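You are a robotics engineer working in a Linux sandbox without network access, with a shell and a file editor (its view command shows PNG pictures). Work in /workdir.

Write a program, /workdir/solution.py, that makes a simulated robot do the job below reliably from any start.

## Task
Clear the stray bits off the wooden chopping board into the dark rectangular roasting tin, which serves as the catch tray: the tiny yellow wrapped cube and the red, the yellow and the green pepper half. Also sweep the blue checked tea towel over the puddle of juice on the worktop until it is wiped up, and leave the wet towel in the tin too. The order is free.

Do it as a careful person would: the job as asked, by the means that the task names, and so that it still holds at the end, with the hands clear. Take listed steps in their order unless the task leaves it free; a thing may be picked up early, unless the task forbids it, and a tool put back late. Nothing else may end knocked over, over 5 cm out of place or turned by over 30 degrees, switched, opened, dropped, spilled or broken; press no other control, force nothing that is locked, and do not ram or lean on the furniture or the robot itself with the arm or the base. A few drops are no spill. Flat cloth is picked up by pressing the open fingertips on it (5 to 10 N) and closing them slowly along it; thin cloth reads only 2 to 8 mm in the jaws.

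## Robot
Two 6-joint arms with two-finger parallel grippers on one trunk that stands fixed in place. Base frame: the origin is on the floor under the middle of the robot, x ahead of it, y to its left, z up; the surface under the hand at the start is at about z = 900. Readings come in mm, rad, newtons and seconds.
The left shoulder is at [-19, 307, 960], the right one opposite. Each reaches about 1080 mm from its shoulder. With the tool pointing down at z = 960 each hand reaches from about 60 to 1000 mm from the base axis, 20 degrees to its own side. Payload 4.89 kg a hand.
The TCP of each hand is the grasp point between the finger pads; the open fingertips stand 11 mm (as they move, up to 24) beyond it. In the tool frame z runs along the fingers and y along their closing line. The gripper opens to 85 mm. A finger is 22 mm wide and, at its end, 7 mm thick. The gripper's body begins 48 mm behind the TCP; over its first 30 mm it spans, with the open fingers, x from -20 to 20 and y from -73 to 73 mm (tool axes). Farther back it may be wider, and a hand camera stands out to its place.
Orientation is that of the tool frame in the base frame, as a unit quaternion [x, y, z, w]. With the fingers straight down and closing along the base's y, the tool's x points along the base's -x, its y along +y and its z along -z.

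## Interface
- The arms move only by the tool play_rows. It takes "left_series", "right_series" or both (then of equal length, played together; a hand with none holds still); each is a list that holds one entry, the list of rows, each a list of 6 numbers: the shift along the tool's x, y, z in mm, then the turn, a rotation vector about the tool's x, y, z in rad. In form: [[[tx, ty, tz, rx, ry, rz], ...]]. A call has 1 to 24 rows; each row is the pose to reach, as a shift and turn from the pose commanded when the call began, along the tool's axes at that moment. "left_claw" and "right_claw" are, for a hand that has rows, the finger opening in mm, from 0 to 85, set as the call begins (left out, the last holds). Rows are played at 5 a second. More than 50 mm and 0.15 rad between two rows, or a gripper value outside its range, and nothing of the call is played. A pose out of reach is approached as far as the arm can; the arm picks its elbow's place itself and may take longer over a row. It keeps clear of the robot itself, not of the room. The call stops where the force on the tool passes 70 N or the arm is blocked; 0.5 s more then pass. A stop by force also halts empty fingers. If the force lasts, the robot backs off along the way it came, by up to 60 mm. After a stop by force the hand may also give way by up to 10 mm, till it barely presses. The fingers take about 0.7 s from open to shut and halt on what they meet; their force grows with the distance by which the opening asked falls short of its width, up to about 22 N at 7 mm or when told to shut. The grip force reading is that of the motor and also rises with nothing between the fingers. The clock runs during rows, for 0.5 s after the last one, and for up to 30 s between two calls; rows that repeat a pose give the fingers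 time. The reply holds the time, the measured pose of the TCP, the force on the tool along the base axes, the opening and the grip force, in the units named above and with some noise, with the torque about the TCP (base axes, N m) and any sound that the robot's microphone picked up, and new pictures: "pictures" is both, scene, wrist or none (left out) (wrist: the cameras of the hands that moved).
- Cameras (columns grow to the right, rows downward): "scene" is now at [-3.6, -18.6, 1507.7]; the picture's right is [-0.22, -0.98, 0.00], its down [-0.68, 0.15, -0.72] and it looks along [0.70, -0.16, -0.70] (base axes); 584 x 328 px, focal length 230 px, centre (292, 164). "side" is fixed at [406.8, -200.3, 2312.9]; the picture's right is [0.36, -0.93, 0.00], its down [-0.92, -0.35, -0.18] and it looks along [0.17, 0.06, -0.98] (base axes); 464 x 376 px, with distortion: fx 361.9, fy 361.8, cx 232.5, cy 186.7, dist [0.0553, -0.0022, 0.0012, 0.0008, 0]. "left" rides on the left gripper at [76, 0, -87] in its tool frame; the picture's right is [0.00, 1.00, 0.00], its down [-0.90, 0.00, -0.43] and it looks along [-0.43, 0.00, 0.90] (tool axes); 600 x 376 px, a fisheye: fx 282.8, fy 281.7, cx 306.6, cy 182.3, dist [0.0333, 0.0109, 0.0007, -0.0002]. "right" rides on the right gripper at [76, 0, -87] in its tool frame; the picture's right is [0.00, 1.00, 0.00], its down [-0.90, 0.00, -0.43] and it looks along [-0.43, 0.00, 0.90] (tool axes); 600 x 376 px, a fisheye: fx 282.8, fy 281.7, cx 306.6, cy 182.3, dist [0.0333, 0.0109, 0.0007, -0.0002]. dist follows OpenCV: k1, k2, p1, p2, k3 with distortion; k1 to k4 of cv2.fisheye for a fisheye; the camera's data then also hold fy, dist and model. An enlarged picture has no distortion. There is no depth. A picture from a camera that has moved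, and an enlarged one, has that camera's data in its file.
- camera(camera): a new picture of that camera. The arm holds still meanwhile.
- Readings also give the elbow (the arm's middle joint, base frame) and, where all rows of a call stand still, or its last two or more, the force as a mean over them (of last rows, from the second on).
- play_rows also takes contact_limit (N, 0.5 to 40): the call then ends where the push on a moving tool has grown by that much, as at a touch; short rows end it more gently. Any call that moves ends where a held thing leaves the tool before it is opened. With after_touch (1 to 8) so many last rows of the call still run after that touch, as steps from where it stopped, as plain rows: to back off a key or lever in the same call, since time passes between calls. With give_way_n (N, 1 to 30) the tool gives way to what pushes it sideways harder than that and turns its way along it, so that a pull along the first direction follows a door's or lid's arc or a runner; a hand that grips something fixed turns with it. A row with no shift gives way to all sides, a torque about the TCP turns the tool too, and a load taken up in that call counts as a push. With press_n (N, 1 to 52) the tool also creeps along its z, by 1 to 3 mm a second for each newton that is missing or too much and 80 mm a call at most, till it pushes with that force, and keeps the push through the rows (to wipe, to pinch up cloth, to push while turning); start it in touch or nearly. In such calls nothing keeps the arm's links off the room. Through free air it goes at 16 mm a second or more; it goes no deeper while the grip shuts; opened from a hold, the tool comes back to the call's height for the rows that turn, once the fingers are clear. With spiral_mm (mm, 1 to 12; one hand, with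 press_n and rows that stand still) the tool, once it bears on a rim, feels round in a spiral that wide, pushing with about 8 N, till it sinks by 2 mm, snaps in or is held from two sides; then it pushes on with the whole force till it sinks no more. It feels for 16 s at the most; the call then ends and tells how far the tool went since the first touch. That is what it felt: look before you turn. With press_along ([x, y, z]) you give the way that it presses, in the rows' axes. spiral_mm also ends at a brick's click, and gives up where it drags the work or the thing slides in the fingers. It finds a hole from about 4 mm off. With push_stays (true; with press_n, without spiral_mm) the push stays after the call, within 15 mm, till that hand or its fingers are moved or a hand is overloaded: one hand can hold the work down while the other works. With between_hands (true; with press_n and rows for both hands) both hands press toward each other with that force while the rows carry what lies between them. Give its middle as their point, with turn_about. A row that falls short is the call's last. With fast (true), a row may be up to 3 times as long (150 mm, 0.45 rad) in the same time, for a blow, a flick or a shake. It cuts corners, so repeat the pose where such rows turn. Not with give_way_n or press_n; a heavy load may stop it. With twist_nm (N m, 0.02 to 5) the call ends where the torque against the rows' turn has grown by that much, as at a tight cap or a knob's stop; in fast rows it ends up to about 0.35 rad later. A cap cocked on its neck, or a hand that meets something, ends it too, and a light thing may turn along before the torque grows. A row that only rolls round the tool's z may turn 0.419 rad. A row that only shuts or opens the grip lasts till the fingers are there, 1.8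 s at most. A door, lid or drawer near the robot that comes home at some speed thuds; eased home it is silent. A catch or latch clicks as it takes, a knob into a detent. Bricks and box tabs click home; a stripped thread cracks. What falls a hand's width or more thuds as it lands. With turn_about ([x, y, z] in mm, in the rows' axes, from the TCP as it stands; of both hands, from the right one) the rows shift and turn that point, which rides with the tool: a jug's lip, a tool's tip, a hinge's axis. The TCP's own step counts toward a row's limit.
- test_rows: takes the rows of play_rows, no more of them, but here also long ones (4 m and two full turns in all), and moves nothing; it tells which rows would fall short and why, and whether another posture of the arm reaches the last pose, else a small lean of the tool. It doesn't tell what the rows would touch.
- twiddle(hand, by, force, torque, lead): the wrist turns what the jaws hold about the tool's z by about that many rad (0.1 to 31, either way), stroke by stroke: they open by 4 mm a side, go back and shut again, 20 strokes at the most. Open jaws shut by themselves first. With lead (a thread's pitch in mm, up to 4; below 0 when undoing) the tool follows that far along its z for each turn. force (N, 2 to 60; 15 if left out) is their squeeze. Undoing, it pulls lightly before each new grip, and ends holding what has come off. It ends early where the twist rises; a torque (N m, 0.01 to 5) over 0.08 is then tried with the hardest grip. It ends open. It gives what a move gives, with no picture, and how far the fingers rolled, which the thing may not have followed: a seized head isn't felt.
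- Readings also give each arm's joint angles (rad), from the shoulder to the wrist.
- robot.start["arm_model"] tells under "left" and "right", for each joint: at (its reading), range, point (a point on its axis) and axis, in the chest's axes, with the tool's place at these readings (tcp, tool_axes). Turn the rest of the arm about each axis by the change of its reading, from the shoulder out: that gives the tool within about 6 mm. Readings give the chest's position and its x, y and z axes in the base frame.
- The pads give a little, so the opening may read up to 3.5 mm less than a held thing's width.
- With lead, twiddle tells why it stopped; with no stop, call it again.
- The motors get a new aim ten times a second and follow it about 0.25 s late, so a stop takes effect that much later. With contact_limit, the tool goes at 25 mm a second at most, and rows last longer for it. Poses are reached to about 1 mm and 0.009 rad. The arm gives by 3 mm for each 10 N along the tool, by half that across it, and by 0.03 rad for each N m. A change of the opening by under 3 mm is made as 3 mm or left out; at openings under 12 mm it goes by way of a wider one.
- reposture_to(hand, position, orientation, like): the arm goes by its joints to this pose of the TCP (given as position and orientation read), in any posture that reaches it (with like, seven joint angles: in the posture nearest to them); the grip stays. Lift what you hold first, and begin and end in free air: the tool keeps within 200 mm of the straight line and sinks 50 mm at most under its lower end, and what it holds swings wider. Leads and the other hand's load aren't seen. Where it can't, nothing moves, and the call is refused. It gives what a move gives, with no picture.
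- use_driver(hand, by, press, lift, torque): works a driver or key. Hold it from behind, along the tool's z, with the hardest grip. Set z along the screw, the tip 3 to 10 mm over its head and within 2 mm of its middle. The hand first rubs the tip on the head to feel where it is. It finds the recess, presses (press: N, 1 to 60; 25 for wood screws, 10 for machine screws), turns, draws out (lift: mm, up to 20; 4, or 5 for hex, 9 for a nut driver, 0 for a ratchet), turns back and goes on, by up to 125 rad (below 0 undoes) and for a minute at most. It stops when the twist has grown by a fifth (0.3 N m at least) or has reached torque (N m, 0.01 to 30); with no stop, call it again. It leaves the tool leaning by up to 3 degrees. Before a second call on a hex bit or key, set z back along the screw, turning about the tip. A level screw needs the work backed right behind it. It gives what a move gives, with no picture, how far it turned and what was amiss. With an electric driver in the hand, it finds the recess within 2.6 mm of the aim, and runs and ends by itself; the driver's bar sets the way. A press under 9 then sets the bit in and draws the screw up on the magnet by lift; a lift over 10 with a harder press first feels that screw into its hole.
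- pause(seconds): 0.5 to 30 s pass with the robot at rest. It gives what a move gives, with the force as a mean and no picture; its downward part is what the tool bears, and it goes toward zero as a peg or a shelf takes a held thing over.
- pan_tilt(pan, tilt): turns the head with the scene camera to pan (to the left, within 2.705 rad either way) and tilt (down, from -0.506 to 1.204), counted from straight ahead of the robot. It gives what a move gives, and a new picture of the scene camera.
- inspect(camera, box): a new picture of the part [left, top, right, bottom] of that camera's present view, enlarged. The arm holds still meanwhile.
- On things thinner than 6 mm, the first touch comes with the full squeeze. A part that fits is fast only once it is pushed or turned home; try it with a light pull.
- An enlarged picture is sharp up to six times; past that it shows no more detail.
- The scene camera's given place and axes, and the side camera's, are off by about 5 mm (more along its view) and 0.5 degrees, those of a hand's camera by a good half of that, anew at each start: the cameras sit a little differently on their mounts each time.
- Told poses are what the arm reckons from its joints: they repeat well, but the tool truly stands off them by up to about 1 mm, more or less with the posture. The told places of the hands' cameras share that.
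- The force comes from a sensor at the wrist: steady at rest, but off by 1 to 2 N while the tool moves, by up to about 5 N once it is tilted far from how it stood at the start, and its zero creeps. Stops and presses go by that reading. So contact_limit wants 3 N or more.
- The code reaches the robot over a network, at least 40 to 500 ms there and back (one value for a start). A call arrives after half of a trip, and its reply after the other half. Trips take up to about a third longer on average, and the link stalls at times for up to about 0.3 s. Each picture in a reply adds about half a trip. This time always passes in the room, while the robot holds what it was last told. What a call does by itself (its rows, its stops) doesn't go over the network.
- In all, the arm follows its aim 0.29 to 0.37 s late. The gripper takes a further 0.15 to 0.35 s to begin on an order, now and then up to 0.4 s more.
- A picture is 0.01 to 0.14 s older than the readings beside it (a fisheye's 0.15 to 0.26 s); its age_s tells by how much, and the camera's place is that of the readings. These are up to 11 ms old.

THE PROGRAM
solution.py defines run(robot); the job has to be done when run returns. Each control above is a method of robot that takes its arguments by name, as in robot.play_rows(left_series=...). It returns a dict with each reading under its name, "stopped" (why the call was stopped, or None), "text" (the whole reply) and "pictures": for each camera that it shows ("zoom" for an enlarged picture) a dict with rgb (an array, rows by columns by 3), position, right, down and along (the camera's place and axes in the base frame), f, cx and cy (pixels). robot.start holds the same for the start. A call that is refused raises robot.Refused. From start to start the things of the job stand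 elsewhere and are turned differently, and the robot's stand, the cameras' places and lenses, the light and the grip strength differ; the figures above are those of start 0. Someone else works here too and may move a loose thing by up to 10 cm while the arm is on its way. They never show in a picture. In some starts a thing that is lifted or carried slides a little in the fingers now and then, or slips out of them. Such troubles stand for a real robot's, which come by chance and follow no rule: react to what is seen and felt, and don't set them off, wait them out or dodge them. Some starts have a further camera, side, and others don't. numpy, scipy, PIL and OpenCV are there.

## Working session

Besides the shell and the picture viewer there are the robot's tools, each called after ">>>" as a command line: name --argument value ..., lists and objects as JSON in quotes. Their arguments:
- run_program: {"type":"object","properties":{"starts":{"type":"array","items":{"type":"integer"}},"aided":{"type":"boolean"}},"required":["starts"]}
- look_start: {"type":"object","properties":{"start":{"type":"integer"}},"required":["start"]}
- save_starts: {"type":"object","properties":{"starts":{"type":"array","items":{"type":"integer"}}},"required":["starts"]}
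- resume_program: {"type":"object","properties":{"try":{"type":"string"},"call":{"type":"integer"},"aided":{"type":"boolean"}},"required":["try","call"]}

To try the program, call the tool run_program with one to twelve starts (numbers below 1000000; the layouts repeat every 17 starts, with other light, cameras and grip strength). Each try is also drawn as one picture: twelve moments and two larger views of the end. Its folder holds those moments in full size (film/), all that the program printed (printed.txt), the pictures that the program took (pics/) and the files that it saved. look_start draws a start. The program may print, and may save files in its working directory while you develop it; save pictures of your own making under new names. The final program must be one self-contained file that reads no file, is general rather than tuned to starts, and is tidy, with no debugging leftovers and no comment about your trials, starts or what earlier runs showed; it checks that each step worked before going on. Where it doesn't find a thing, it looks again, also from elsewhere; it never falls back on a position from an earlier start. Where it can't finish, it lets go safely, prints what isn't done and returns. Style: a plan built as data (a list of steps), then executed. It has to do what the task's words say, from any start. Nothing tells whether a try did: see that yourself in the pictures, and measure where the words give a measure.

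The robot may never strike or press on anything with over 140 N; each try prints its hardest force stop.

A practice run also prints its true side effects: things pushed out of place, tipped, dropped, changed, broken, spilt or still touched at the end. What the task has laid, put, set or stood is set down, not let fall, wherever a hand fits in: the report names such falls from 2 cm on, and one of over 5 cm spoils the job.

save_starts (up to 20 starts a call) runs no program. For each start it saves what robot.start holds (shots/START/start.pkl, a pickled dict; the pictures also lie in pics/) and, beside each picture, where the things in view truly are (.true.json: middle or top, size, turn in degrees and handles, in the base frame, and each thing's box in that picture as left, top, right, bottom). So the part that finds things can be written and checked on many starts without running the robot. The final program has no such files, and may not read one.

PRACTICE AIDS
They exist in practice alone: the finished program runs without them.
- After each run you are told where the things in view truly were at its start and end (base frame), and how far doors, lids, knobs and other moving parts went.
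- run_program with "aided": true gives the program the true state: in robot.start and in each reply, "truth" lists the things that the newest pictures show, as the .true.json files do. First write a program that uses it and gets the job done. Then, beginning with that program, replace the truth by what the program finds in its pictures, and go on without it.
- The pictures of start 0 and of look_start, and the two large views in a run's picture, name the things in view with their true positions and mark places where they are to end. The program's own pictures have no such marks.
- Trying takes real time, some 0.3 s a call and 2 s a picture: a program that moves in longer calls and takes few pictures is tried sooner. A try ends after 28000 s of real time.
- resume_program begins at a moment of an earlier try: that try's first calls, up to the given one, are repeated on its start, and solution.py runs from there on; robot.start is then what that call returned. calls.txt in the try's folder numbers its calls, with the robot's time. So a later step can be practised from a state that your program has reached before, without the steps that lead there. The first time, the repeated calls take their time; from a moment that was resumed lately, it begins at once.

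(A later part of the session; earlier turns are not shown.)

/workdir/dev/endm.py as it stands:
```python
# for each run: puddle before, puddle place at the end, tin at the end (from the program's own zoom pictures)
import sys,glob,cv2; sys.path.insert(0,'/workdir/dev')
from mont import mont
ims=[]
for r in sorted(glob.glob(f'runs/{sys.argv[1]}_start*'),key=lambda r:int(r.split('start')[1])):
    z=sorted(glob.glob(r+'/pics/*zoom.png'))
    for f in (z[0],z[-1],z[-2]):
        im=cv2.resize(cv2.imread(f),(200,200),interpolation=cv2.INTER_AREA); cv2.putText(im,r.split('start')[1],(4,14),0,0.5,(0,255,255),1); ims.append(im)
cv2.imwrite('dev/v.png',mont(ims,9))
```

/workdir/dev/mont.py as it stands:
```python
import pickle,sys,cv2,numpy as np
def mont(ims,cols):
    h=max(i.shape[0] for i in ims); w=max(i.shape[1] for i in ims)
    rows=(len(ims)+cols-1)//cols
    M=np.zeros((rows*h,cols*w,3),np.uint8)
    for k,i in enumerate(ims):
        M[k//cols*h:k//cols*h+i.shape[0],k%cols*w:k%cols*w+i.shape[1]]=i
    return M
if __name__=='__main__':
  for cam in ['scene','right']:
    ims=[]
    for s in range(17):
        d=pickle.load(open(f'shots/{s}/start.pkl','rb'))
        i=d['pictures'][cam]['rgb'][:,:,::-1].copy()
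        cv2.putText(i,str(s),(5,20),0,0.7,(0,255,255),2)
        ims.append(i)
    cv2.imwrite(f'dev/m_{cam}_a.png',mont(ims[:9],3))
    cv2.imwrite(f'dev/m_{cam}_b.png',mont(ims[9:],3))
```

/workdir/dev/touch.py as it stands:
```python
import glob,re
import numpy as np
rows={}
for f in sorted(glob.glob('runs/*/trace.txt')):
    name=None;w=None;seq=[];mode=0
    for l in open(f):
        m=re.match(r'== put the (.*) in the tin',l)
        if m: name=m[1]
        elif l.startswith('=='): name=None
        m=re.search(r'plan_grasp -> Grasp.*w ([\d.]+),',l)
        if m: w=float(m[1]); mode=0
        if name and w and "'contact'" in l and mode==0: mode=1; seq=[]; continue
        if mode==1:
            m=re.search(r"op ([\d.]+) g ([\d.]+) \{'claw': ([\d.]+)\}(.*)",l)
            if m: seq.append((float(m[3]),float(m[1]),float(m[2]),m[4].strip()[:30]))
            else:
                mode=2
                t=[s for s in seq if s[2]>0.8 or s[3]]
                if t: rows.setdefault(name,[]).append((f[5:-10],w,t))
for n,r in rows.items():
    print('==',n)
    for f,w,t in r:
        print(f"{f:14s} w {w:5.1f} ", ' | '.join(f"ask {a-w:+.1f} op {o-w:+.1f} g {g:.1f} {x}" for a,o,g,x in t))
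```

>>> run_program --starts '[104,105,106,107,108,109,110,111,112,113,114,115]'

```text
start 104: the program ran to its end; ended at 316 s after 130 calls; force stops 0; side effects: none; picture: runs/046_start104/film.png
truly, at the start (base frame, mm): green pepper half middle [769.0, -227.0, 936.0], turned 174.0 degrees; roasting tin middle [390.0, -200.0, 932.0], turned -90.0 degrees; red pepper half middle [635.0, -250.0, 934.0], turned 135.0 degrees; yellow pepper half middle [588.0, -153.0, 933.0], turned 2.0 degrees; stock cube middle [644.0, -343.0, 923.0], turned 73.0 degrees; tea towel middle [690.0, -632.0, 903.0], its own corners [[853.0, -752.0, 901.0], [851.0, -747.0, 903.0], [844.0, -748.0, 904.0], [840.0, -747.0, 906.0]], 26% lying open; spring onion middle [380.0, 198.0, 904.0], turned -90.0 degrees; spring onion middle [452.0, 247.0, 904.0], turned -90.0 degrees; spring onion middle [425.0, 314.0, 905.0], turned -90.0 degrees; sea bream middle [725.0, 90.0, 919.0]; oil bowl middle [717.0, -394.0, 937.0], turned -90.0 degrees; sea bream middle [712.0, -2.0, 920.0]; chopping board middle [698.0, -250.0, 909.0], turned -78.0 degrees; baking dish middle [745.0, 46.0, 931.0], turned -82.0 degrees; top sea bream middle [787.0, 26.0, 928.0]
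truly, at the end (base frame, mm): green pepper half middle [346.0, -119.0, 922.0], turned -168.0 degrees; roasting tin middle [390.0, -200.0, 932.0], turned -90.0 degrees; red pepper half middle [347.0, -296.0, 920.0], turned 67.0 degrees; yellow pepper half middle [424.0, -120.0, 919.0], turned 2.0 degrees; stock cube middle [429.0, -292.0, 909.0], turned 0.0 degrees; tea towel middle [391.0, -211.0, 937.0], its own corners [[496.0, -293.0, 905.0], [427.0, -171.0, 909.0], [434.0, -164.0, 906.0], [434.0, -162.0, 906.0]], 11% lying open; spring onion middle [425.0, 314.0, 905.0], turned -90.0 degrees; spring onion middle [452.0, 247.0, 904.0], turned -90.0 degrees; spring onion middle [380.0, 198.0, 904.0], turned -90.0 degrees; teaspoon middle [410.0, 500.0, 907.0], turned -82.0 degrees
truly, parts that move: kitchen scale tare button slides from 0 (shut) to 2 (open) mm: -0 at the start, -0 to -0 on the way, -0 at the end; right middle cupboard door turns from 0 (shut) to 108 (open) degrees: 0 at the start, 0 to 0 on the way, 0 at the end; top pan unit pan drawer slides from 0 (shut) to 475 (open) mm: 0 at the start, 0 to 0 on the way, 0 at the end
The job is done.

start 105: the program ran to its end; ended at 335 s after 133 calls; force stops 0; side effects: none; picture: runs/046_start105/film.png
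truly, at the start (base frame, mm): green pepper half middle [767.0, -295.0, 936.0], turned -148.0 degrees; roasting tin middle [390.0, -250.0, 932.0], turned -90.0 degrees; red pepper half middle [625.0, -319.0, 934.0], turned 31.0 degrees; yellow pepper half middle [593.0, -198.0, 933.0], turned -86.0 degrees; stock cube middle [644.0, -439.0, 923.0], turned 101.0 degrees; tea towel middle [690.0, -682.0, 903.0], its own corners [[853.0, -802.0, 901.0], [851.0, -797.0, 903.0], [844.0, -798.0, 904.0], [839.0, -798.0, 906.0]], 26% lying open; spring onion middle [380.0, 148.0, 904.0], turned -90.0 degrees; spring onion middle [452.0, 197.0, 904.0], turned -90.0 degrees; spring onion middle [425.0, 264.0, 905.0], turned -90.0 degrees; oil bowl middle [717.0, -444.0, 937.0], turned -90.0 degrees
truly, at the end (base frame, mm): green pepper half middle [341.0, -166.0, 922.0], turned -167.0 degrees; roasting tin middle [390.0, -250.0, 932.0], turned -90.0 degrees; red pepper half middle [344.0, -347.0, 920.0], turned 70.0 degrees; yellow pepper half middle [431.0, -168.0, 919.0], turned -88.0 degrees; stock cube middle [440.0, -349.0, 909.0], turned 85.0 degrees; tea towel middle [383.0, -259.0, 932.0], its own corners [[318.0, -185.0, 938.0], [395.0, -178.0, 905.0], [393.0, -165.0, 906.0], [391.0, -170.0, 909.0]], 11% lying open; spring onion middle [425.0, 264.0, 905.0], turned -90.0 degrees; teaspoon middle [410.0, 450.0, 907.0], turned -82.0 degrees; spring onion middle [452.0, 197.0, 904.0], turned -90.0 degrees; spring onion middle [380.0, 148.0, 904.0], turned -90.0 degrees; pastry brush middle [490.0, 470.0, 906.0], turned -75.0 degrees
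truly, parts that move: kitchen scale tare button slides from 0 (shut) to 2 (open) mm: -0 at the start, -0 to -0 on the way, -0 at the end; right middle cupboard door turns from 0 (shut) to 108 (open) degrees: 0 at the start, 0 to 0 on the way, 0 at the end; top pan unit pan drawer slides from 0 (shut) to 475 (open) mm: 0 at the start, 0 to 0 on the way, 0 at the end
The job is done.

start 106: the program ran to its end; ended at 305 s after 130 calls; force stops 0; side effects: none; picture: runs/046_start106/film.png
truly, at the start (base frame, mm): green pepper half middle [767.0, -295.0, 936.0], turned -148.0 degrees; roasting tin middle [390.0, -250.0, 932.0], turned -90.0 degrees; red pepper half middle [617.0, -335.0, 934.0], turned -97.0 degrees; yellow pepper half middle [681.0, -179.0, 933.0], turned -90.0 degrees; stock cube middle [578.0, -242.0, 923.0], turned 17.0 degrees; tea towel middle [690.0, -682.0, 903.0], its own corners [[853.0, -802.0, 901.0], [851.0, -797.0, 903.0], [844.0, -798.0, 904.0], [840.0, -797.0, 906.0]], 26% lying open; spring onion middle [380.0, 148.0, 904.0], turned -90.0 degrees; spring onion middle [452.0, 197.0, 904.0], turned -90.0 degrees; oil bowl middle [717.0, -444.0, 937.0], turned -90.0 degrees; spring onion middle [425.0, 264.0, 905.0], turned -90.0 degrees; chopping board middle [698.0, -300.0, 909.0], turned -78.0 degrees
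truly, at the end (base frame, mm): green pepper half middle [337.0, -170.0, 922.0], turned -173.0 degrees; roasting tin middle [390.0, -250.0, 932.0], turned -90.0 degrees; red pepper half middle [337.0, -336.0, 920.0], turned -111.0 degrees; yellow pepper half middle [425.0, -167.0, 919.0], turned -88.0 degrees; stock cube middle [429.0, -341.0, 909.0], turned 2.0 degrees; tea towel middle [385.0, -264.0, 938.0], its own corners [[473.0, -382.0, 905.0], [426.0, -207.0, 905.0], [426.0, -205.0, 916.0], [441.0, -199.0, 932.0]], 12% lying open; spring onion middle [425.0, 264.0, 905.0], turned -90.0 degrees; teaspoon middle [410.0, 450.0, 907.0], turned -82.0 degrees; spring onion middle [452.0, 197.0, 904.0], turned -90.0 degrees; spring onion middle [380.0, 148.0, 904.0], turned -90.0 degrees; pastry brush middle [490.0, 470.0, 906.0], turned -75.0 degrees
truly, parts that move: kitchen scale tare button slides from 0 (shut) to 2 (open) mm: -0 at the start, -0 to -0 on the way, -0 at the end; right middle cupboard door turns from 0 (shut) to 108 (open) degrees: 0 at the start, 0 to 0 on the way, 0 at the end; top pan unit pan drawer slides from 0 (shut) to 475 (open) mm: 0 at the start, 0 to 0 on the way, 0 at the end
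The job is done.

start 107: the program ran to its end; ended at 349 s after 148 calls; force stops 0; side effects: none; picture: runs/046_start107/film.png
truly, at the start (base frame, mm): green pepper half middle [767.0, -295.0, 936.0], turned -148.0 degrees; roasting tin middle [390.0, -250.0, 932.0], turned -90.0 degrees; red pepper half middle [621.0, -319.0, 934.0], turned 145.0 degrees; yellow pepper half middle [681.0, -179.0, 933.0], turned -90.0 degrees; stock cube middle [630.0, -485.0, 923.0], turned 109.0 degrees; tea towel middle [690.0, -682.0, 903.0], its own corners [[853.0, -802.0, 901.0], [851.0, -797.0, 903.0], [844.0, -798.0, 904.0], [840.0, -797.0, 906.0]], 26% lying open; spring onion middle [380.0, 148.0, 904.0], turned -90.0 degrees; spring onion middle [452.0, 197.0, 904.0], turned -90.0 degrees; spring onion middle [425.0, 264.0, 905.0], turned -90.0 degrees
truly, at the end (base frame, mm): green pepper half middle [315.0, -161.0, 922.0], turned -127.0 degrees; roasting tin middle [390.0, -250.0, 932.0], turned -90.0 degrees; red pepper half middle [339.0, -335.0, 920.0], turned 147.0 degrees; yellow pepper half middle [431.0, -168.0, 919.0], turned -88.0 degrees; stock cube middle [431.0, -341.0, 909.0], turned -179.0 degrees; tea towel middle [379.0, -266.0, 936.0], its own corners [[497.0, -379.0, 905.0], [394.0, -200.0, 905.0], [382.0, -200.0, 906.0], [393.0, -210.0, 915.0]], 14% lying open; spring onion middle [425.0, 264.0, 905.0], turned -90.0 degrees; teaspoon middle [410.0, 450.0, 907.0], turned -82.0 degrees; spring onion middle [452.0, 197.0, 904.0], turned -90.0 degrees; spring onion middle [380.0, 148.0, 904.0], turned -90.0 degrees; pastry brush middle [490.0, 470.0, 906.0], turned -75.0 degrees
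truly, parts that move: kitchen scale tare button slides from 0 (shut) to 2 (open) mm: -0 at the start, -0 to -0 on the way, -0 at the end; right middle cupboard door turns from 0 (shut) to 108 (open) degrees: 0 at the start, 0 to 0 on the way, 0 at the end; top pan unit pan drawer slides from 0 (shut) to 475 (open) mm: 0 at the start, 0 to 0 on the way, 0 at the end
The yellow pepper half was not caught by the fingers.
The job is done.

start 108: the program ran to its end; ended at 289 s after 130 calls; force stops 0; side effects: none; picture: runs/046_start108/film.png
truly, at the start (base frame, mm): green pepper half middle [767.0, -295.0, 936.0], turned -148.0 degrees; roasting tin middle [390.0, -250.0, 932.0], turned -90.0 degrees; red pepper half middle [638.0, -281.0, 934.0], turned 95.0 degrees; yellow pepper half middle [596.0, -188.0, 933.0], turned -90.0 degrees; stock cube middle [639.0, -354.0, 923.0], turned -45.0 degrees; tea towel middle [690.0, -682.0, 903.0], its own corners [[853.0, -802.0, 901.0], [851.0, -797.0, 903.0], [844.0, -798.0, 904.0], [839.0, -798.0, 906.0]], 26% lying open; spring onion middle [380.0, 148.0, 904.0], turned -90.0 degrees; spring onion middle [452.0, 197.0, 904.0], turned -90.0 degrees; spring onion middle [425.0, 264.0, 905.0], turned -90.0 degrees; oil bowl middle [717.0, -444.0, 937.0], turned -90.0 degrees; chopping board middle [698.0, -300.0, 909.0], turned -78.0 degrees
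truly, at the end (base frame, mm): green pepper half middle [338.0, -170.0, 922.0], turned -167.0 degrees; roasting tin middle [390.0, -250.0, 932.0], turned -90.0 degrees; red pepper half middle [342.0, -341.0, 920.0], turned 16.0 degrees; yellow pepper half middle [429.0, -165.0, 919.0], turned -88.0 degrees; stock cube middle [428.0, -341.0, 909.0], turned 4.0 degrees; tea towel middle [386.0, -265.0, 934.0], its own corners [[504.0, -315.0, 905.0], [427.0, -187.0, 905.0], [430.0, -187.0, 905.0], [438.0, -170.0, 917.0]], 14% lying open; spring onion middle [425.0, 264.0, 905.0], turned -90.0 degrees; teaspoon middle [410.0, 450.0, 907.0], turned -82.0 degrees; spring onion middle [452.0, 197.0, 904.0], turned -90.0 degrees; spring onion middle [380.0, 148.0, 904.0], turned -90.0 degrees; pastry brush middle [490.0, 470.0, 906.0], turned -75.0 degrees
truly, parts that move: kitchen scale tare button slides from 0 (shut) to 2 (open) mm: -0 at the start, -0 to -0 on the way, -0 at the end; right middle cupboard door turns from 0 (shut) to 108 (open) degrees: 0 at the start, 0 to 0 on the way, 0 at the end; top pan unit pan drawer slides from 0 (shut) to 475 (open) mm: 0 at the start, 0 to 0 on the way, 0 at the end
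The job is done.

start 109: the program ran to its end; ended at 315 s after 146 calls; force stops 0; side effects: none; picture: runs/046_start109/film.png
truly, at the start (base frame, mm): green pepper half middle [767.0, -295.0, 936.0], turned -148.0 degrees; roasting tin middle [390.0, -250.0, 932.0], turned -90.0 degrees; red pepper half middle [627.0, -335.0, 934.0], turned -122.0 degrees; yellow pepper half middle [651.0, -200.0, 933.0], turned 116.0 degrees; stock cube middle [636.0, -458.0, 923.0], turned -168.0 degrees; tea towel middle [690.0, -682.0, 903.0], its own corners [[853.0, -802.0, 901.0], [851.0, -797.0, 903.0], [844.0, -798.0, 904.0], [839.0, -798.0, 906.0]], 26% lying open; spring onion middle [380.0, 148.0, 904.0], turned -90.0 degrees; spring onion middle [452.0, 197.0, 904.0], turned -90.0 degrees; spring onion middle [425.0, 264.0, 905.0], turned -90.0 degrees; sea bream middle [725.0, 40.0, 919.0]; sea bream middle [712.0, -52.0, 920.0]; baking dish middle [745.0, -4.0, 931.0], turned -82.0 degrees; top sea bream middle [787.0, -24.0, 928.0]; oil bowl middle [717.0, -444.0, 937.0], turned -90.0 degrees; chopping board middle [698.0, -300.0, 909.0], turned -78.0 degrees; lemon juice bottle middle [841.0, -124.0, 946.0], turned -79.0 degrees
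truly, at the end (base frame, mm): green pepper half middle [334.0, -168.0, 922.0], turned -163.0 degrees; roasting tin middle [390.0, -250.0, 932.0], turned -90.0 degrees; red pepper half middle [330.0, -341.0, 920.0], turned -179.0 degrees; yellow pepper half middle [429.0, -167.0, 919.0], turned -155.0 degrees; stock cube middle [429.0, -343.0, 909.0], turned -179.0 degrees; tea towel middle [380.0, -263.0, 936.0], its own corners [[464.0, -377.0, 906.0], [419.0, -213.0, 911.0], [423.0, -198.0, 905.0], [426.0, -201.0, 914.0]], 11% lying open; spring onion middle [425.0, 264.0, 905.0], turned -90.0 degrees; teaspoon middle [410.0, 450.0, 907.0], turned -82.0 degrees; spring onion middle [452.0, 197.0, 904.0], turned -90.0 degrees; spring onion middle [380.0, 148.0, 904.0], turned -90.0 degrees; pastry brush middle [490.0, 470.0, 906.0], turned -75.0 degrees
truly, parts that move: kitchen scale tare button slides from 0 (shut) to 2 (open) mm: -0 at the start, -0 to -0 on the way, -0 at the end; right middle cupboard door turns from 0 (shut) to 108 (open) degrees: 0 at the start, 0 to 0 on the way, 0 at the end; top pan unit pan drawer slides from 0 (shut) to 475 (open) mm: 0 at the start, 0 to 0 on the way, 0 at the end
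The red pepper half was not caught by the fingers.
The job is done.

start 110: the program ran to its end; ended at 292 s after 130 calls; force stops 0; side effects: none; picture: runs/046_start110/film.png
truly, at the start (base frame, mm): green pepper half middle [817.0, -395.0, 936.0], turned -148.0 degrees; roasting tin middle [436.0, -349.0, 932.0], turned -90.0 degrees; red pepper half middle [690.0, -431.0, 934.0], turned -149.0 degrees; yellow pepper half middle [776.0, -284.0, 933.0], turned 176.0 degrees; stock cube middle [665.0, -343.0, 923.0], turned -127.0 degrees; tea towel middle [740.0, -782.0, 903.0], its own corners [[903.0, -902.0, 901.0], [901.0, -897.0, 903.0], [894.0, -898.0, 904.0], [889.0, -898.0, 906.0]], 26% lying open; spring onion middle [430.0, 48.0, 904.0], turned -90.0 degrees; spring onion middle [502.0, 97.0, 904.0], turned -90.0 degrees; spring onion middle [475.0, 164.0, 905.0], turned -90.0 degrees; sea bream middle [775.0, -60.0, 919.0]; teaspoon middle [460.0, 350.0, 907.0], turned -82.0 degrees; sea bream middle [762.0, -152.0, 920.0]; baking dish middle [795.0, -104.0, 931.0], turned -82.0 degrees; pastry brush middle [540.0, 370.0, 906.0], turned -75.0 degrees
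truly, at the end (base frame, mm): green pepper half middle [380.0, -267.0, 922.0], turned -171.0 degrees; roasting tin middle [436.0, -350.0, 932.0], turned -90.0 degrees; red pepper half middle [465.0, -259.0, 920.0], turned -112.0 degrees; yellow pepper half middle [381.0, -439.0, 919.0], turned 93.0 degrees; stock cube middle [475.0, -439.0, 909.0], turned -178.0 degrees; tea towel middle [437.0, -366.0, 933.0], its own corners [[551.0, -410.0, 906.0], [489.0, -335.0, 906.0], [467.0, -280.0, 905.0], [470.0, -282.0, 906.0]], 12% lying open; teaspoon middle [460.0, 350.0, 907.0], turned -82.0 degrees; pastry brush middle [540.0, 370.0, 906.0], turned -75.0 degrees; spring onion middle [475.0, 164.0, 905.0], turned -90.0 degrees
truly, parts that move: kitchen scale tare button slides from 0 (shut) to 2 (open) mm: -0 at the start, -0 to -0 on the way, -0 at the end; top pan unit pan drawer slides from 0 (shut) to 475 (open) mm: 0 at the start, 0 to 0 on the way, 0 at the end; right middle cupboard door turns from 0 (shut) to 108 (open) degrees: 0 at the start, 0 to 0 on the way, 0 at the end
The job is done.

start 111: the program ran to its end; ended at 338 s after 143 calls; force stops 0; side effects: none; picture: runs/046_start111/film.png
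truly, at the start (base frame, mm): green pepper half middle [767.0, -295.0, 936.0], turned -148.0 degrees; roasting tin middle [390.0, -250.0, 932.0], turned -90.0 degrees; red pepper half middle [609.0, -315.0, 934.0], turned -171.0 degrees; yellow pepper half middle [681.0, -179.0, 933.0], turned -90.0 degrees; stock cube middle [677.0, -244.0, 923.0], turned -1.0 degrees; tea towel middle [690.0, -682.0, 903.0], its own corners [[853.0, -802.0, 901.0], [851.0, -797.0, 903.0], [844.0, -798.0, 904.0], [839.0, -798.0, 906.0]], 26% lying open; oil bowl middle [717.0, -444.0, 937.0], turned -90.0 degrees; spring onion middle [380.0, 148.0, 904.0], turned -90.0 degrees; chopping board middle [698.0, -300.0, 909.0], turned -78.0 degrees; spring onion middle [452.0, 197.0, 904.0], turned -90.0 degrees; spring onion middle [425.0, 264.0, 905.0], turned -90.0 degrees; wrapped cucumber middle [876.0, -409.0, 937.0], turned -158.0 degrees; sea bream middle [712.0, -52.0, 920.0]
truly, at the end (base frame, mm): green pepper half middle [338.0, -168.0, 922.0], turned -171.0 degrees; roasting tin middle [390.0, -250.0, 932.0], turned -90.0 degrees; red pepper half middle [337.0, -343.0, 920.0], turned -170.0 degrees; yellow pepper half middle [428.0, -168.0, 919.0], turned -87.0 degrees; stock cube middle [433.0, -339.0, 909.0], turned -63.0 degrees; tea towel middle [385.0, -258.0, 932.0], its own corners [[417.0, -185.0, 914.0], [435.0, -156.0, 926.0], [443.0, -159.0, 924.0], [446.0, -157.0, 928.0]], 11% lying open; spring onion middle [425.0, 264.0, 905.0], turned -90.0 degrees; teaspoon middle [410.0, 450.0, 907.0], turned -82.0 degrees; spring onion middle [452.0, 197.0, 904.0], turned -90.0 degrees; spring onion middle [380.0, 148.0, 904.0], turned -90.0 degrees; pastry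 brush middle [490.0, 470.0, 906.0], turned -75.0 degrees
truly, parts that move: kitchen scale tare button slides from 0 (shut) to 2 (open) mm: -0 at the start, -0 to -0 on the way, -0 at the end; right middle cupboard door turns from 0 (shut) to 108 (open) degrees: 0 at the start, 0 to 0 on the way, 0 at the end; top pan unit pan drawer slides from 0 (shut) to 475 (open) mm: 0 at the start, 0 to 0 on the way, 0 at the end
The yellow cube slipped out of the fingers.
The job is done.

start 112: the program ran to its end; ended at 322 s after 145 calls; force stops 0; side effects: none; picture: runs/046_start112/film.png
truly, at the start (base frame, mm): green pepper half middle [767.0, -245.0, 936.0], turned -148.0 degrees; roasting tin middle [369.0, -293.0, 932.0], turned -89.0 degrees; red pepper half middle [626.0, -223.0, 934.0], turned -46.0 degrees; yellow pepper half middle [681.0, -129.0, 933.0], turned -90.0 degrees; stock cube middle [620.0, -358.0, 923.0], turned -131.0 degrees; tea towel middle [690.0, -632.0, 903.0], its own corners [[853.0, -752.0, 901.0], [851.0, -747.0, 903.0], [844.0, -748.0, 904.0], [839.0, -748.0, 906.0]], 26% lying open; oil bowl middle [717.0, -394.0, 937.0], turned -90.0 degrees; chopping board middle [698.0, -250.0, 909.0], turned -78.0 degrees; spring onion middle [380.0, 198.0, 904.0], turned -90.0 degrees; spring onion middle [452.0, 247.0, 904.0], turned -90.0 degrees; spring onion middle [425.0, 314.0, 905.0], turned -90.0 degrees
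truly, at the end (base frame, mm): green pepper half middle [318.0, -212.0, 922.0], turned -165.0 degrees; roasting tin middle [369.0, -293.0, 932.0], turned -89.0 degrees; red pepper half middle [318.0, -381.0, 920.0], turned -109.0 degrees; yellow pepper half middle [402.0, -210.0, 919.0], turned -91.0 degrees; stock cube middle [411.0, -384.0, 909.0], turned -73.0 degrees; tea towel middle [355.0, -298.0, 933.0], its own corners [[332.0, -287.0, 905.0], [338.0, -277.0, 905.0], [377.0, -261.0, 905.0], [381.0, -253.0, 905.0]], 13% lying open; spring onion middle [425.0, 314.0, 905.0], turned -90.0 degrees; spring onion middle [452.0, 247.0, 904.0], turned -90.0 degrees; spring onion middle [380.0, 198.0, 904.0], turned -90.0 degrees; teaspoon middle [410.0, 500.0, 907.0], turned -82.0 degrees
truly, parts that move: kitchen scale tare button slides from 0 (shut) to 2 (open) mm: -0 at the start, -0 to -0 on the way, -0 at the end; right middle cupboard door turns from 0 (shut) to 108 (open) degrees: 0 at the start, 0 to 0 on the way, 0 at the end; top pan unit pan drawer slides from 0 (shut) to 475 (open) mm: 0 at the start, 0 to 0 on the way, 0 at the end
The yellow cube was not caught by the fingers.
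The job is done.

start 113: the program ran to its end; ended at 348 s after 130 calls; force stops 0; side effects: none; picture: runs/046_start113/film.png
truly, at the start (base frame, mm): green pepper half middle [767.0, -295.0, 936.0], turned -148.0 degrees; roasting tin middle [374.0, -229.0, 932.0], turned -86.0 degrees; red pepper half middle [640.0, -333.0, 934.0], turned -10.0 degrees; yellow pepper half middle [681.0, -179.0, 933.0], turned -90.0 degrees; stock cube middle [630.0, -410.0, 923.0], turned -90.0 degrees; tea towel middle [690.0, -682.0, 903.0], its own corners [[853.0, -802.0, 901.0], [851.0, -797.0, 903.0], [844.0, -798.0, 904.0], [840.0, -797.0, 906.0]], 26% lying open; spring onion middle [380.0, 148.0, 904.0], turned -90.0 degrees; spring onion middle [452.0, 197.0, 904.0], turned -90.0 degrees; spring onion middle [425.0, 264.0, 905.0], turned -90.0 degrees
truly, at the end (base frame, mm): green pepper half middle [309.0, -151.0, 922.0], turned -162.0 degrees; roasting tin middle [374.0, -229.0, 932.0], turned -86.0 degrees; red pepper half middle [337.0, -322.0, 920.0], turned 13.0 degrees; yellow pepper half middle [406.0, -144.0, 919.0], turned -82.0 degrees; stock cube middle [424.0, -317.0, 909.0], turned -90.0 degrees; tea towel middle [367.0, -241.0, 931.0], its own corners [[351.0, -138.0, 905.0], [348.0, -152.0, 907.0], [361.0, -155.0, 908.0], [360.0, -150.0, 911.0]], 12% lying open; spring onion middle [425.0, 264.0, 905.0], turned -90.0 degrees; teaspoon middle [410.0, 450.0, 907.0], turned -82.0 degrees; spring onion middle [452.0, 197.0, 904.0], turned -90.0 degrees; spring onion middle [380.0, 148.0, 904.0], turned -90.0 degrees; pastry brush middle [490.0, 470.0, 906.0], turned -75.0 degrees
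truly, parts that move: kitchen scale tare button slides from 0 (shut) to 2 (open) mm: -0 at the start, -0 to -0 on the way, -0 at the end; right middle cupboard door turns from 0 (shut) to 108 (open) degrees: 0 at the start, 0 to 0 on the way, 0 at the end; top pan unit pan drawer slides from 0 (shut) to 475 (open) mm: 0 at the start, 0 to 0 on the way, 0 at the end
The job is done.

start 114: the program ran to its end; ended at 350 s after 148 calls; force stops 0; side effects: none; picture: runs/046_start114/film.png
truly, at the start (base frame, mm): green pepper half middle [767.0, -295.0, 936.0], turned -148.0 degrees; roasting tin middle [390.0, -250.0, 932.0], turned -90.0 degrees; red pepper half middle [614.0, -265.0, 934.0], turned -90.0 degrees; yellow pepper half middle [703.0, -186.0, 933.0], turned -88.0 degrees; stock cube middle [669.0, -339.0, 923.0], turned -27.0 degrees; tea towel middle [690.0, -682.0, 903.0], its own corners [[853.0, -802.0, 901.0], [851.0, -797.0, 903.0], [844.0, -798.0, 904.0], [840.0, -797.0, 906.0]], 26% lying open; spring onion middle [380.0, 148.0, 904.0], turned -90.0 degrees; spring onion middle [452.0, 197.0, 904.0], turned -90.0 degrees; spring onion middle [425.0, 264.0, 905.0], turned -90.0 degrees; sea bream middle [712.0, -52.0, 920.0]; sea bream middle [725.0, 40.0, 919.0]; baking dish middle [745.0, -4.0, 931.0], turned -82.0 degrees
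truly, at the end (base frame, mm): green pepper half middle [339.0, -166.0, 922.0], turned -167.0 degrees; roasting tin middle [390.0, -250.0, 932.0], turned -90.0 degrees; red pepper half middle [336.0, -334.0, 920.0], turned -113.0 degrees; yellow pepper half middle [432.0, -167.0, 919.0], turned -88.0 degrees; stock cube middle [427.0, -338.0, 909.0], turned 1.0 degrees; tea towel middle [381.0, -262.0, 938.0], its own corners [[447.0, -358.0, 921.0], [426.0, -165.0, 910.0], [424.0, -175.0, 911.0], [423.0, -157.0, 916.0]], 11% lying open; spring onion middle [425.0, 264.0, 905.0], turned -90.0 degrees; teaspoon middle [410.0, 450.0, 907.0], turned -82.0 degrees; spring onion middle [452.0, 197.0, 904.0], turned -90.0 degrees; spring onion middle [380.0, 148.0, 904.0], turned -90.0 degrees; pastry brush middle [490.0, 470.0, 906.0], turned -75.0 degrees
truly, parts that move: kitchen scale tare button slides from 0 (shut) to 2 (open) mm: -0 at the start, -0 to -0 on the way, -0 at the end; right middle cupboard door turns from 0 (shut) to 108 (open) degrees: 0 at the start, 0 to 0 on the way, 0 at the end; top pan unit pan drawer slides from 0 (shut) to 475 (open) mm: 0 at the start, 0 to 0 on the way, 0 at the end
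The yellow cube was not caught by the fingers.
The job is done.

start 115: the program ran to its end; ended at 292 s after 132 calls; force stops 0; side effects: none; picture: runs/046_start115/film.png
truly, at the start (base frame, mm): green pepper half middle [817.0, -395.0, 936.0], turned -148.0 degrees; roasting tin middle [413.0, -293.0, 932.0], turned 86.0 degrees; red pepper half middle [687.0, -378.0, 934.0], turned -96.0 degrees; yellow pepper half middle [752.0, -281.0, 933.0], turned 91.0 degrees; stock cube middle [658.0, -467.0, 923.0], turned -22.0 degrees; tea towel middle [740.0, -782.0, 903.0], its own corners [[903.0, -902.0, 901.0], [901.0, -897.0, 903.0], [894.0, -898.0, 904.0], [889.0, -898.0, 906.0]], 26% lying open; spring onion middle [430.0, 48.0, 904.0], turned -90.0 degrees; oil bowl middle [767.0, -545.0, 937.0], turned -90.0 degrees; spring onion middle [502.0, 97.0, 904.0], turned -90.0 degrees; chopping board middle [748.0, -400.0, 909.0], turned -78.0 degrees; spring onion middle [475.0, 164.0, 905.0], turned -90.0 degrees
truly, at the end (base frame, mm): green pepper half middle [372.0, -208.0, 922.0], turned -172.0 degrees; roasting tin middle [413.0, -293.0, 932.0], turned 86.0 degrees; red pepper half middle [356.0, -375.0, 920.0], turned -116.0 degrees; yellow pepper half middle [450.0, -213.0, 919.0], turned 87.0 degrees; stock cube middle [444.0, -384.0, 909.0], turned -3.0 degrees; tea towel middle [451.0, -321.0, 932.0], its own corners [[520.0, -275.0, 905.0], [481.0, -273.0, 916.0], [485.0, -274.0, 916.0], [496.0, -278.0, 917.0]], 12% lying open; teaspoon middle [460.0, 350.0, 907.0], turned -82.0 degrees; pastry brush middle [540.0, 370.0, 906.0], turned -75.0 degrees; spring onion middle [475.0, 164.0, 905.0], turned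 -90.0 degrees
truly, parts that move: kitchen scale tare button slides from 0 (shut) to 2 (open) mm: -0 at the start, -0 to -0 on the way, -0 at the end; right middle cupboard door turns from 0 (shut) to 108 (open) degrees: 0 at the start, 0 to 0 on the way, 0 at the end; top pan unit pan drawer slides from 0 (shut) to 475 (open) mm: 0 at the start, 0 to 0 on the way, 0 at the end
The job is done.
```

```bash
cd /workdir; cat dev/p1_vision.py dev/p2_job.py > solution.py; cp solution.py dev/solution_v046.py; python dev/touch.py | grep -E "^==|^046" | cut -c1-170; grep "left the tool" runs/046*/trace.txt | cut -c1-200; python dev/endm.py 046
```

```text
== yellow cube
046_start104   w  25.1  ask -5.8 op -2.3 g 9.9 
046_start105   w  34.7  ask -6.8 op -3.3 g 17.7 
046_start106   w  24.9  ask -5.6 op -2.3 g 8.3 
046_start107   w  24.7  ask -5.4 op -2.4 g 12.6 
046_start108   w  24.1  ask -4.8 op -1.3 g 13.6 
046_start109   w  25.0  ask -5.7 op -2.3 g 7.7 
046_start110   w  25.3  ask -6.0 op -2.5 g 10.0 
046_start111   w  33.0  ask -5.1 op -1.3 g 10.2 
046_start111   w  37.4  ask -3.0 op +1.0 g 12.3 
046_start112   w  37.3  ask -2.9 op -0.8 g 6.2 
046_start113   w  33.1  ask -5.2 op -1.8 g 12.5 
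046_start114   w  25.2  ask -5.9 op -2.4 g 10.8 
046_start115   w  25.1  ask -5.8 op -2.7 g 12.5 
== red pepper half
046_start104   w  62.4  ask -6.1 op -3.1 g 6.9 
046_start105   w  62.7  ask -6.4 op -2.3 g 0.1 stopped in row 1 (right hand): | ask -9.5 op -6.3 g 12.5 
046_start106   w  64.2  ask -7.9 op -5.3 g 6.7 
046_start107   w  62.6  ask -6.3 op -2.9 g 10.5 
046_start108   w  63.1  ask -6.8 op -3.4 g 19.9 
046_start109   w  63.0  ask -6.7 op -2.5 g 9.2 
046_start110   w  64.2  ask -7.9 op -5.0 g 7.9 
046_start111   w  61.7  ask -5.4 op -2.2 g 10.1 
046_start112   w  62.8  ask -6.5 op -3.6 g 7.6 
046_start113   w  62.3  ask -6.0 op -2.4 g 11.1 
046_start114   w  64.8  ask -8.5 op -5.6 g 6.6 
046_start115   w  64.6  ask -8.3 op -5.8 g 8.2 
== yellow pepper half
046_start104   w  72.4  ask -6.1 op -2.8 g 9.0 
046_start105   w  67.5  ask -6.5 op -3.8 g 7.6 
046_start106   w  67.4  ask -6.4 op -3.4 g 5.6 
046_start107   w  67.4  ask -6.4 op -3.3 g 7.8 
046_start108   w  65.7  ask -4.7 op -1.8 g 10.1 
046_start109   w  74.4  ask -4.7 op -2.4 g 3.8  | ask -7.8 op -3.5 g 9.7 
046_start110   w  69.0  ask -8.0 op -4.7 g 8.5 
046_start111   w  65.7  ask -4.7 op -2.0 g 7.4 
046_start112   w  67.1  ask -6.1 op -3.1 g 6.7 
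046_start113   w  67.0  ask -6.0 op -3.0 g 7.9 
046_start114   w  68.2  ask -7.2 op -4.2 g 6.4 
046_start115   w  68.4  ask -7.4 op -5.2 g 8.9 
== green pepper half
046_start104   w  71.9  ask -9.2 op -6.4 g 6.6 
046_start105   w  71.5  ask -8.8 op -6.8 g 5.8 stopped in row 1 (right hand):
046_start106   w  72.5  ask -9.8 op -6.6 g 7.2 
046_start107   w  71.5  ask -8.8 op -6.3 g 7.0 
046_start108   w  70.3  ask -7.6 op -5.2 g 10.0 
046_start109   w  71.4  ask -8.7 op -5.9 g 5.5 
046_start110   w  73.3  ask -10.6 op -7.3 g 8.6 
046_start111   w  70.9  ask -8.2 op -5.3 g 7.1 
046_start112   w  71.5  ask -8.8 op -5.9 g 7.7 
046_start113   w  70.6  ask -7.9 op -5.8 g 8.3 
046_start114   w  73.3  ask -10.6 op -7.3 g 6.6 
046_start115   w  72.8  ask -10.1 op -7.5 g 8.0 
runs/046_start105/trace.txt:47 t 104.0 [625.0, -312.8, 942.6] yaw -33 q1 -0.049 F [-0.1, 0.3, -0.1] op 60.4 g 0.1 {'claw': 56.3} stopped in row 1 (right hand): the held thing left the tool 
runs/046_start105/trace.txt:85 t 194.2 [763.3, -297.1, 940.2] yaw 21 q1 -0.016 F [-0.3, -0.4, 0.3] op 64.7 g 5.8 {'claw': 62.7} stopped in row 1 (right hand): the held thing left the tool 
runs/046_start111/trace.txt:31 t 62.6 [619.3, -266.5, 1021.2] yaw -68 q1 0.033 F [0.0, 0.3, -0.6] op 28.0 g 0.0  stopped in row 5 (right hand): the held thing left the tool 
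```

View /workdir/dev/v.png

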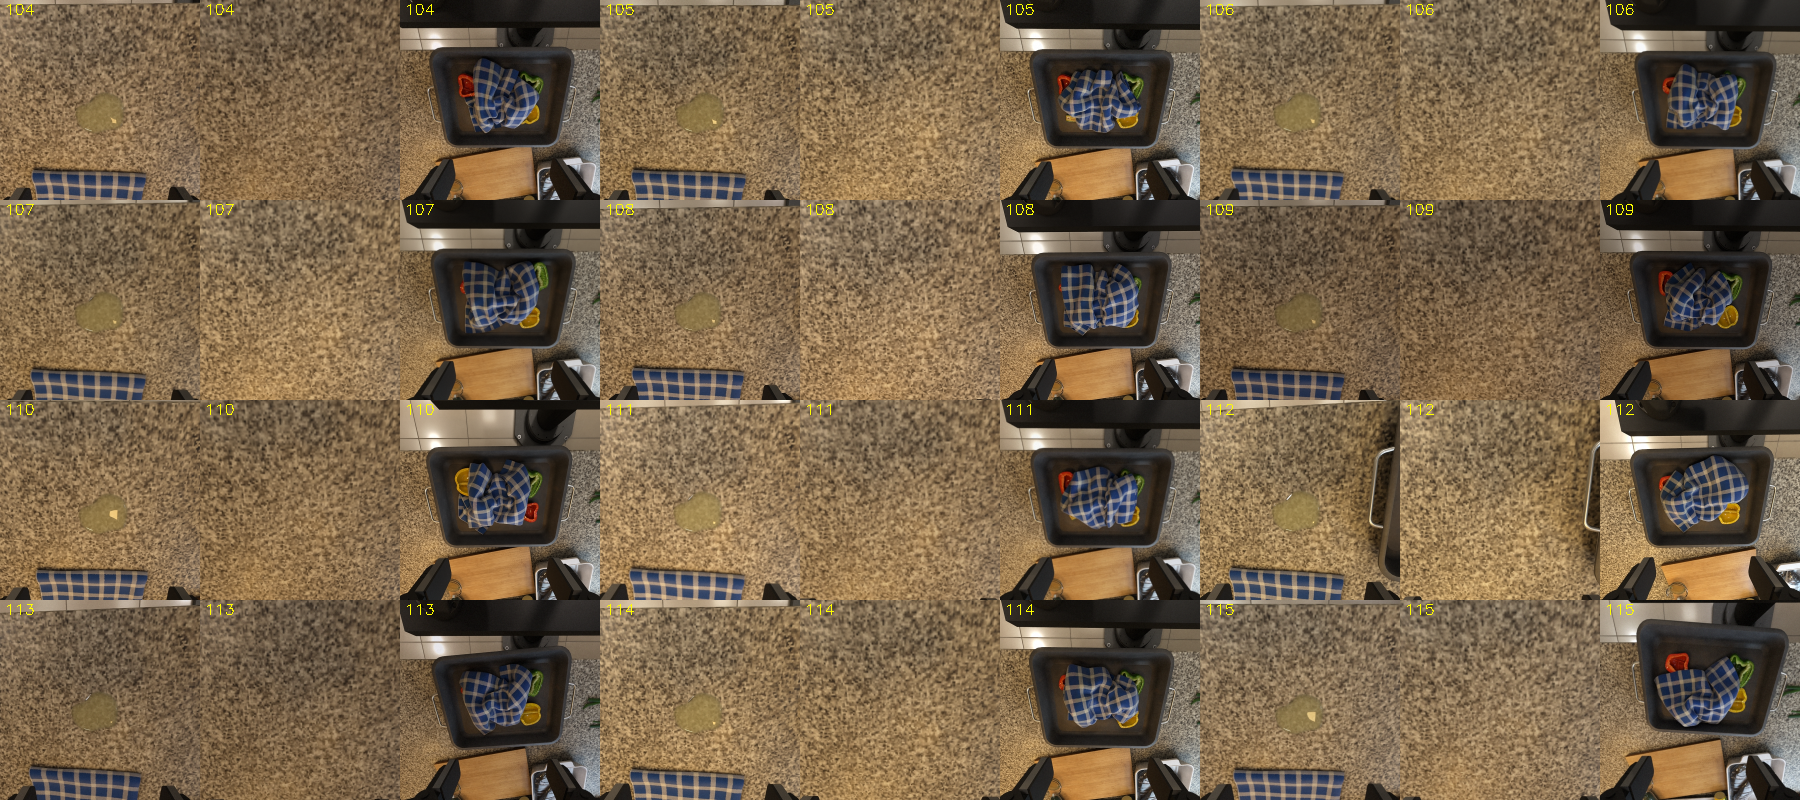

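```bash
cd /workdir && for s in 111 112; do echo "#### $s"; sed -n '/== put the yellow cube/,/== put the red/p' runs/046_start$s/trace.txt | grep -E "find_bits|plan_grasp|pk|left the|pick ->|contact" | cut -c1-210; done; sed -n '/== lay the towel/,$p' runs/046_start115/trace.txt | cut -c1-170; ls runs/046_start115/film; cat dev/pkm.py
```

```text
#### 111
   (pk 9)
   # find_bits -> [yellow cube@[677.0, -245.0] a775, red pepper half@[609.0, -320.0] a2991, yellow pepper half@[679.0, -180.0] a4080, green pepper half@[771.0, -298.0] a4644] 
   # plan_grasp -> Grasp([677.0, -244.9], yaw -90, lean 0.0, w 34.5, z 945.4, cost 10) 
   (pk 10)
   # find_bits -> [yellow cube@[677.0, -244.0] a842, yellow pepper half@[680.0, -181.0] a3992] 
   # plan_grasp -> Grasp([677.1, -244.4], yaw -90, lean 0.0, w 33.0, z 945.5, cost 10) 
25 t 52.4 [677.9, -243.8, 944.8] yaw -90 q1 0.066 F [0.4, 0.2, 0.1] op 56.0 g 0.0 {'contact': 4}  
   # pick -> 25.46 
31 t 62.6 [619.3, -266.5, 1021.2] yaw -68 q1 0.033 F [0.0, 0.3, -0.6] op 28.0 g 0.0  stopped in row 5 (right hand): the held thing left the tool 
   (pk 11)
   # find_bits -> [yellow cube@[664.0, -251.0] a801, red pepper half@[609.0, -319.0] a2986, yellow pepper half@[678.0, -181.0] a4103, green pepper half@[772.0, -298.0] a4896] 
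   # plan_grasp -> Grasp([664.4, -250.7], yaw 69, lean 0.0, w 38.4, z 945.1, cost 15) 
   (pk 12)
   # find_bits -> [yellow cube@[664.0, -251.0] a810] 
   # plan_grasp -> Grasp([664.3, -250.5], yaw 63, lean 0.0, w 37.4, z 945.1, cost 15) 
38 t 79.4 [664.4, -251.0, 945.2] yaw 63 q1 0.058 F [-0.1, 0.0, -0.1] op 60.5 g 0.0 {'contact': 4}  
   # pick -> 25.86 
46 t 98.0 [429.7, -339.3, 931.2] yaw 1 q1 -0.152 F [-0.1, -0.2, 0.6] op 38.4 g 11.7 {'contact': 4} stopped in row 16 (right hand): TOUCH 
   (pk 13)
   # find_bits -> [yellow cube@[430.0, -339.0] a884] 
#### 112
   (pk 8)
   # find_bits -> [yellow cube@[621.0, -359.0] a783, red pepper half@[627.0, -222.0] a3110] 
   # plan_grasp -> Grasp([620.6, -359.1], yaw 48, lean 0.0, w 24.9, z 945.9, cost 14) 
   (pk 9)
   # find_bits -> [yellow cube@[620.0, -358.0] a819] 
   # plan_grasp -> Grasp([619.9, -358.1], yaw 48, lean 0.0, w 25.2, z 945.8, cost 15) 
23 t 43.9 [619.8, -358.1, 946.0] yaw 48 q1 -0.131 F [0.0, 0.8, 0.1] op 47.2 g 0.1 {'contact': 4}  
   # pick -> None 
   (pk 10)
   # find_bits -> [yellow cube@[641.0, -285.0] a785, red pepper half@[627.0, -221.0] a3110] 
   # plan_grasp -> Grasp([640.5, -284.7], yaw -45, lean 0.0, w 35.5, z 945.0, cost 13) 
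   (pk 11)
   # find_bits -> [yellow cube@[641.0, -285.0] a812, red pepper half@[628.0, -221.0] a3027] 
   # plan_grasp -> Grasp([641.4, -285.2], yaw -57, lean 0.0, w 37.3, z 944.9, cost 24) 
39 t 73.7 [641.9, -285.0, 944.8] yaw -57 q1 0.002 F [0.7, 0.2, 0.3] op 60.5 g 0.1 {'contact': 4}  
   # pick -> 25.65 
47 t 91.3 [410.0, -382.2, 931.1] yaw 1 q1 -0.281 F [-0.1, 0.1, 1.0] op 36.5 g 6.5 {'contact': 4} stopped in row 16 (right hand): TOUCH 
   (pk 12)
   # find_bits -> [yellow cube@[411.0, -383.0] a902] 
== lay the towel in the tin
119 t 263.0 [409.7, -305.7, 1220.9] yaw 99 q1 -0.054 F [0.5, -0.2, -0.4] op 4.1 g 35.0   
120 camera {'camera': 'scene'}
   # find_tin -> Rect([454.0, -313.0], 86) 
121 t 265.8 [449.9, -316.8, 1220.7] yaw 86 q1 -0.079 F [-0.1, -0.3, -0.1] op 4.1 g 34.5   
122 camera {'camera': 'scene'}
   # find_tin -> Rect([454.0, -315.0], 86) 
123 t 269.9 [450.7, -317.9, 1031.4] yaw 86 q1 -0.082 F [0.0, -0.2, 0.9] op 4.1 g 34.4   
124 t 273.9 [451.2, -317.2, 960.3] yaw 86 q1 -0.084 F [0.6, 0.0, 3.0] op 4.1 g 34.9 {'contact': 4} stopped in row 7 (right hand): TOUCH 
125 t 276.0 [450.7, -317.5, 960.2] yaw 86 q1 -0.086 F [0.2, 0.2, 0.8] op 60.5 g 0.0 {'claw': 60.0}  
126 t 278.1 [450.3, -317.4, 1021.5] yaw 86 q1 -0.086 F [-0.1, 0.2, 0.3] op 60.5 g 0.1   
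127 t 280.3 [450.1, -317.5, 1120.9] yaw 86 q1 -0.086 F [0.1, 0.0, -0.2] op 60.5 g 0.1   
128 t 284.2 [450.6, -316.8, 1251.1] yaw 0 q1 -0.077 F [0.2, -0.1, 0.3] op 85.3 g 0.1 {'claw': 85.0}  
129 inspect {'camera': 'right', 'box': [142, 0, 471, 251]}
   (pk 26)
   # find_tin -> Rect([407.0, -296.0], 87) 
   # find_towel -> Patch([432.0, -316.0], a24768) 
   # towel_is_in_tin -> True 
== see that the worktop is dry
130 t 288.7 [447.3, -750.6, 1150.5] yaw 0 q1 -0.993 F [0.1, -0.2, 0.7] op 85.3 g 0.0 {'claw': 85.0}  
131 inspect {'camera': 'right', 'box': [197, 8, 414, 218]}
   (pk 27)
   # juice_left -> 0.00 
== withdraw the hand
132 t 292.1 [401.1, -458.5, 1318.9] yaw 0 q1 -0.508 F [0.2, -0.3, 0.8] op 85.3 g 0.1 {'claw': 85.0}  
00_0s.png
01_26s.png
02_34s.png
03_61s.png
04_81s.png
05_99s.png
06_119s.png
07_149s.png
08_170s.png
09_223s.png
10_251s.png
11_292s.png
import sys,pickle,cv2; sys.path.insert(0,'/workdir/dev')
from mont import mont
ims=[]
for a in sys.argv[2:]:
    run,ns=a.split(':')
    for n in ns.split(','):
        p=pickle.load(open(f'runs/{run}/pk_{int(n):03d}.pkl','rb')); im=cv2.resize(p['rgb'][:,:,::-1],(400,400),interpolation=cv2.INTER_AREA)
        cv2.putText(im,f'{run[4:]}:{n}',(4,14),0,0.45,(0,255,255),1); ims.append(im)
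cv2.imwrite('dev/v.png',mont(ims,int(sys.argv[1])))
```

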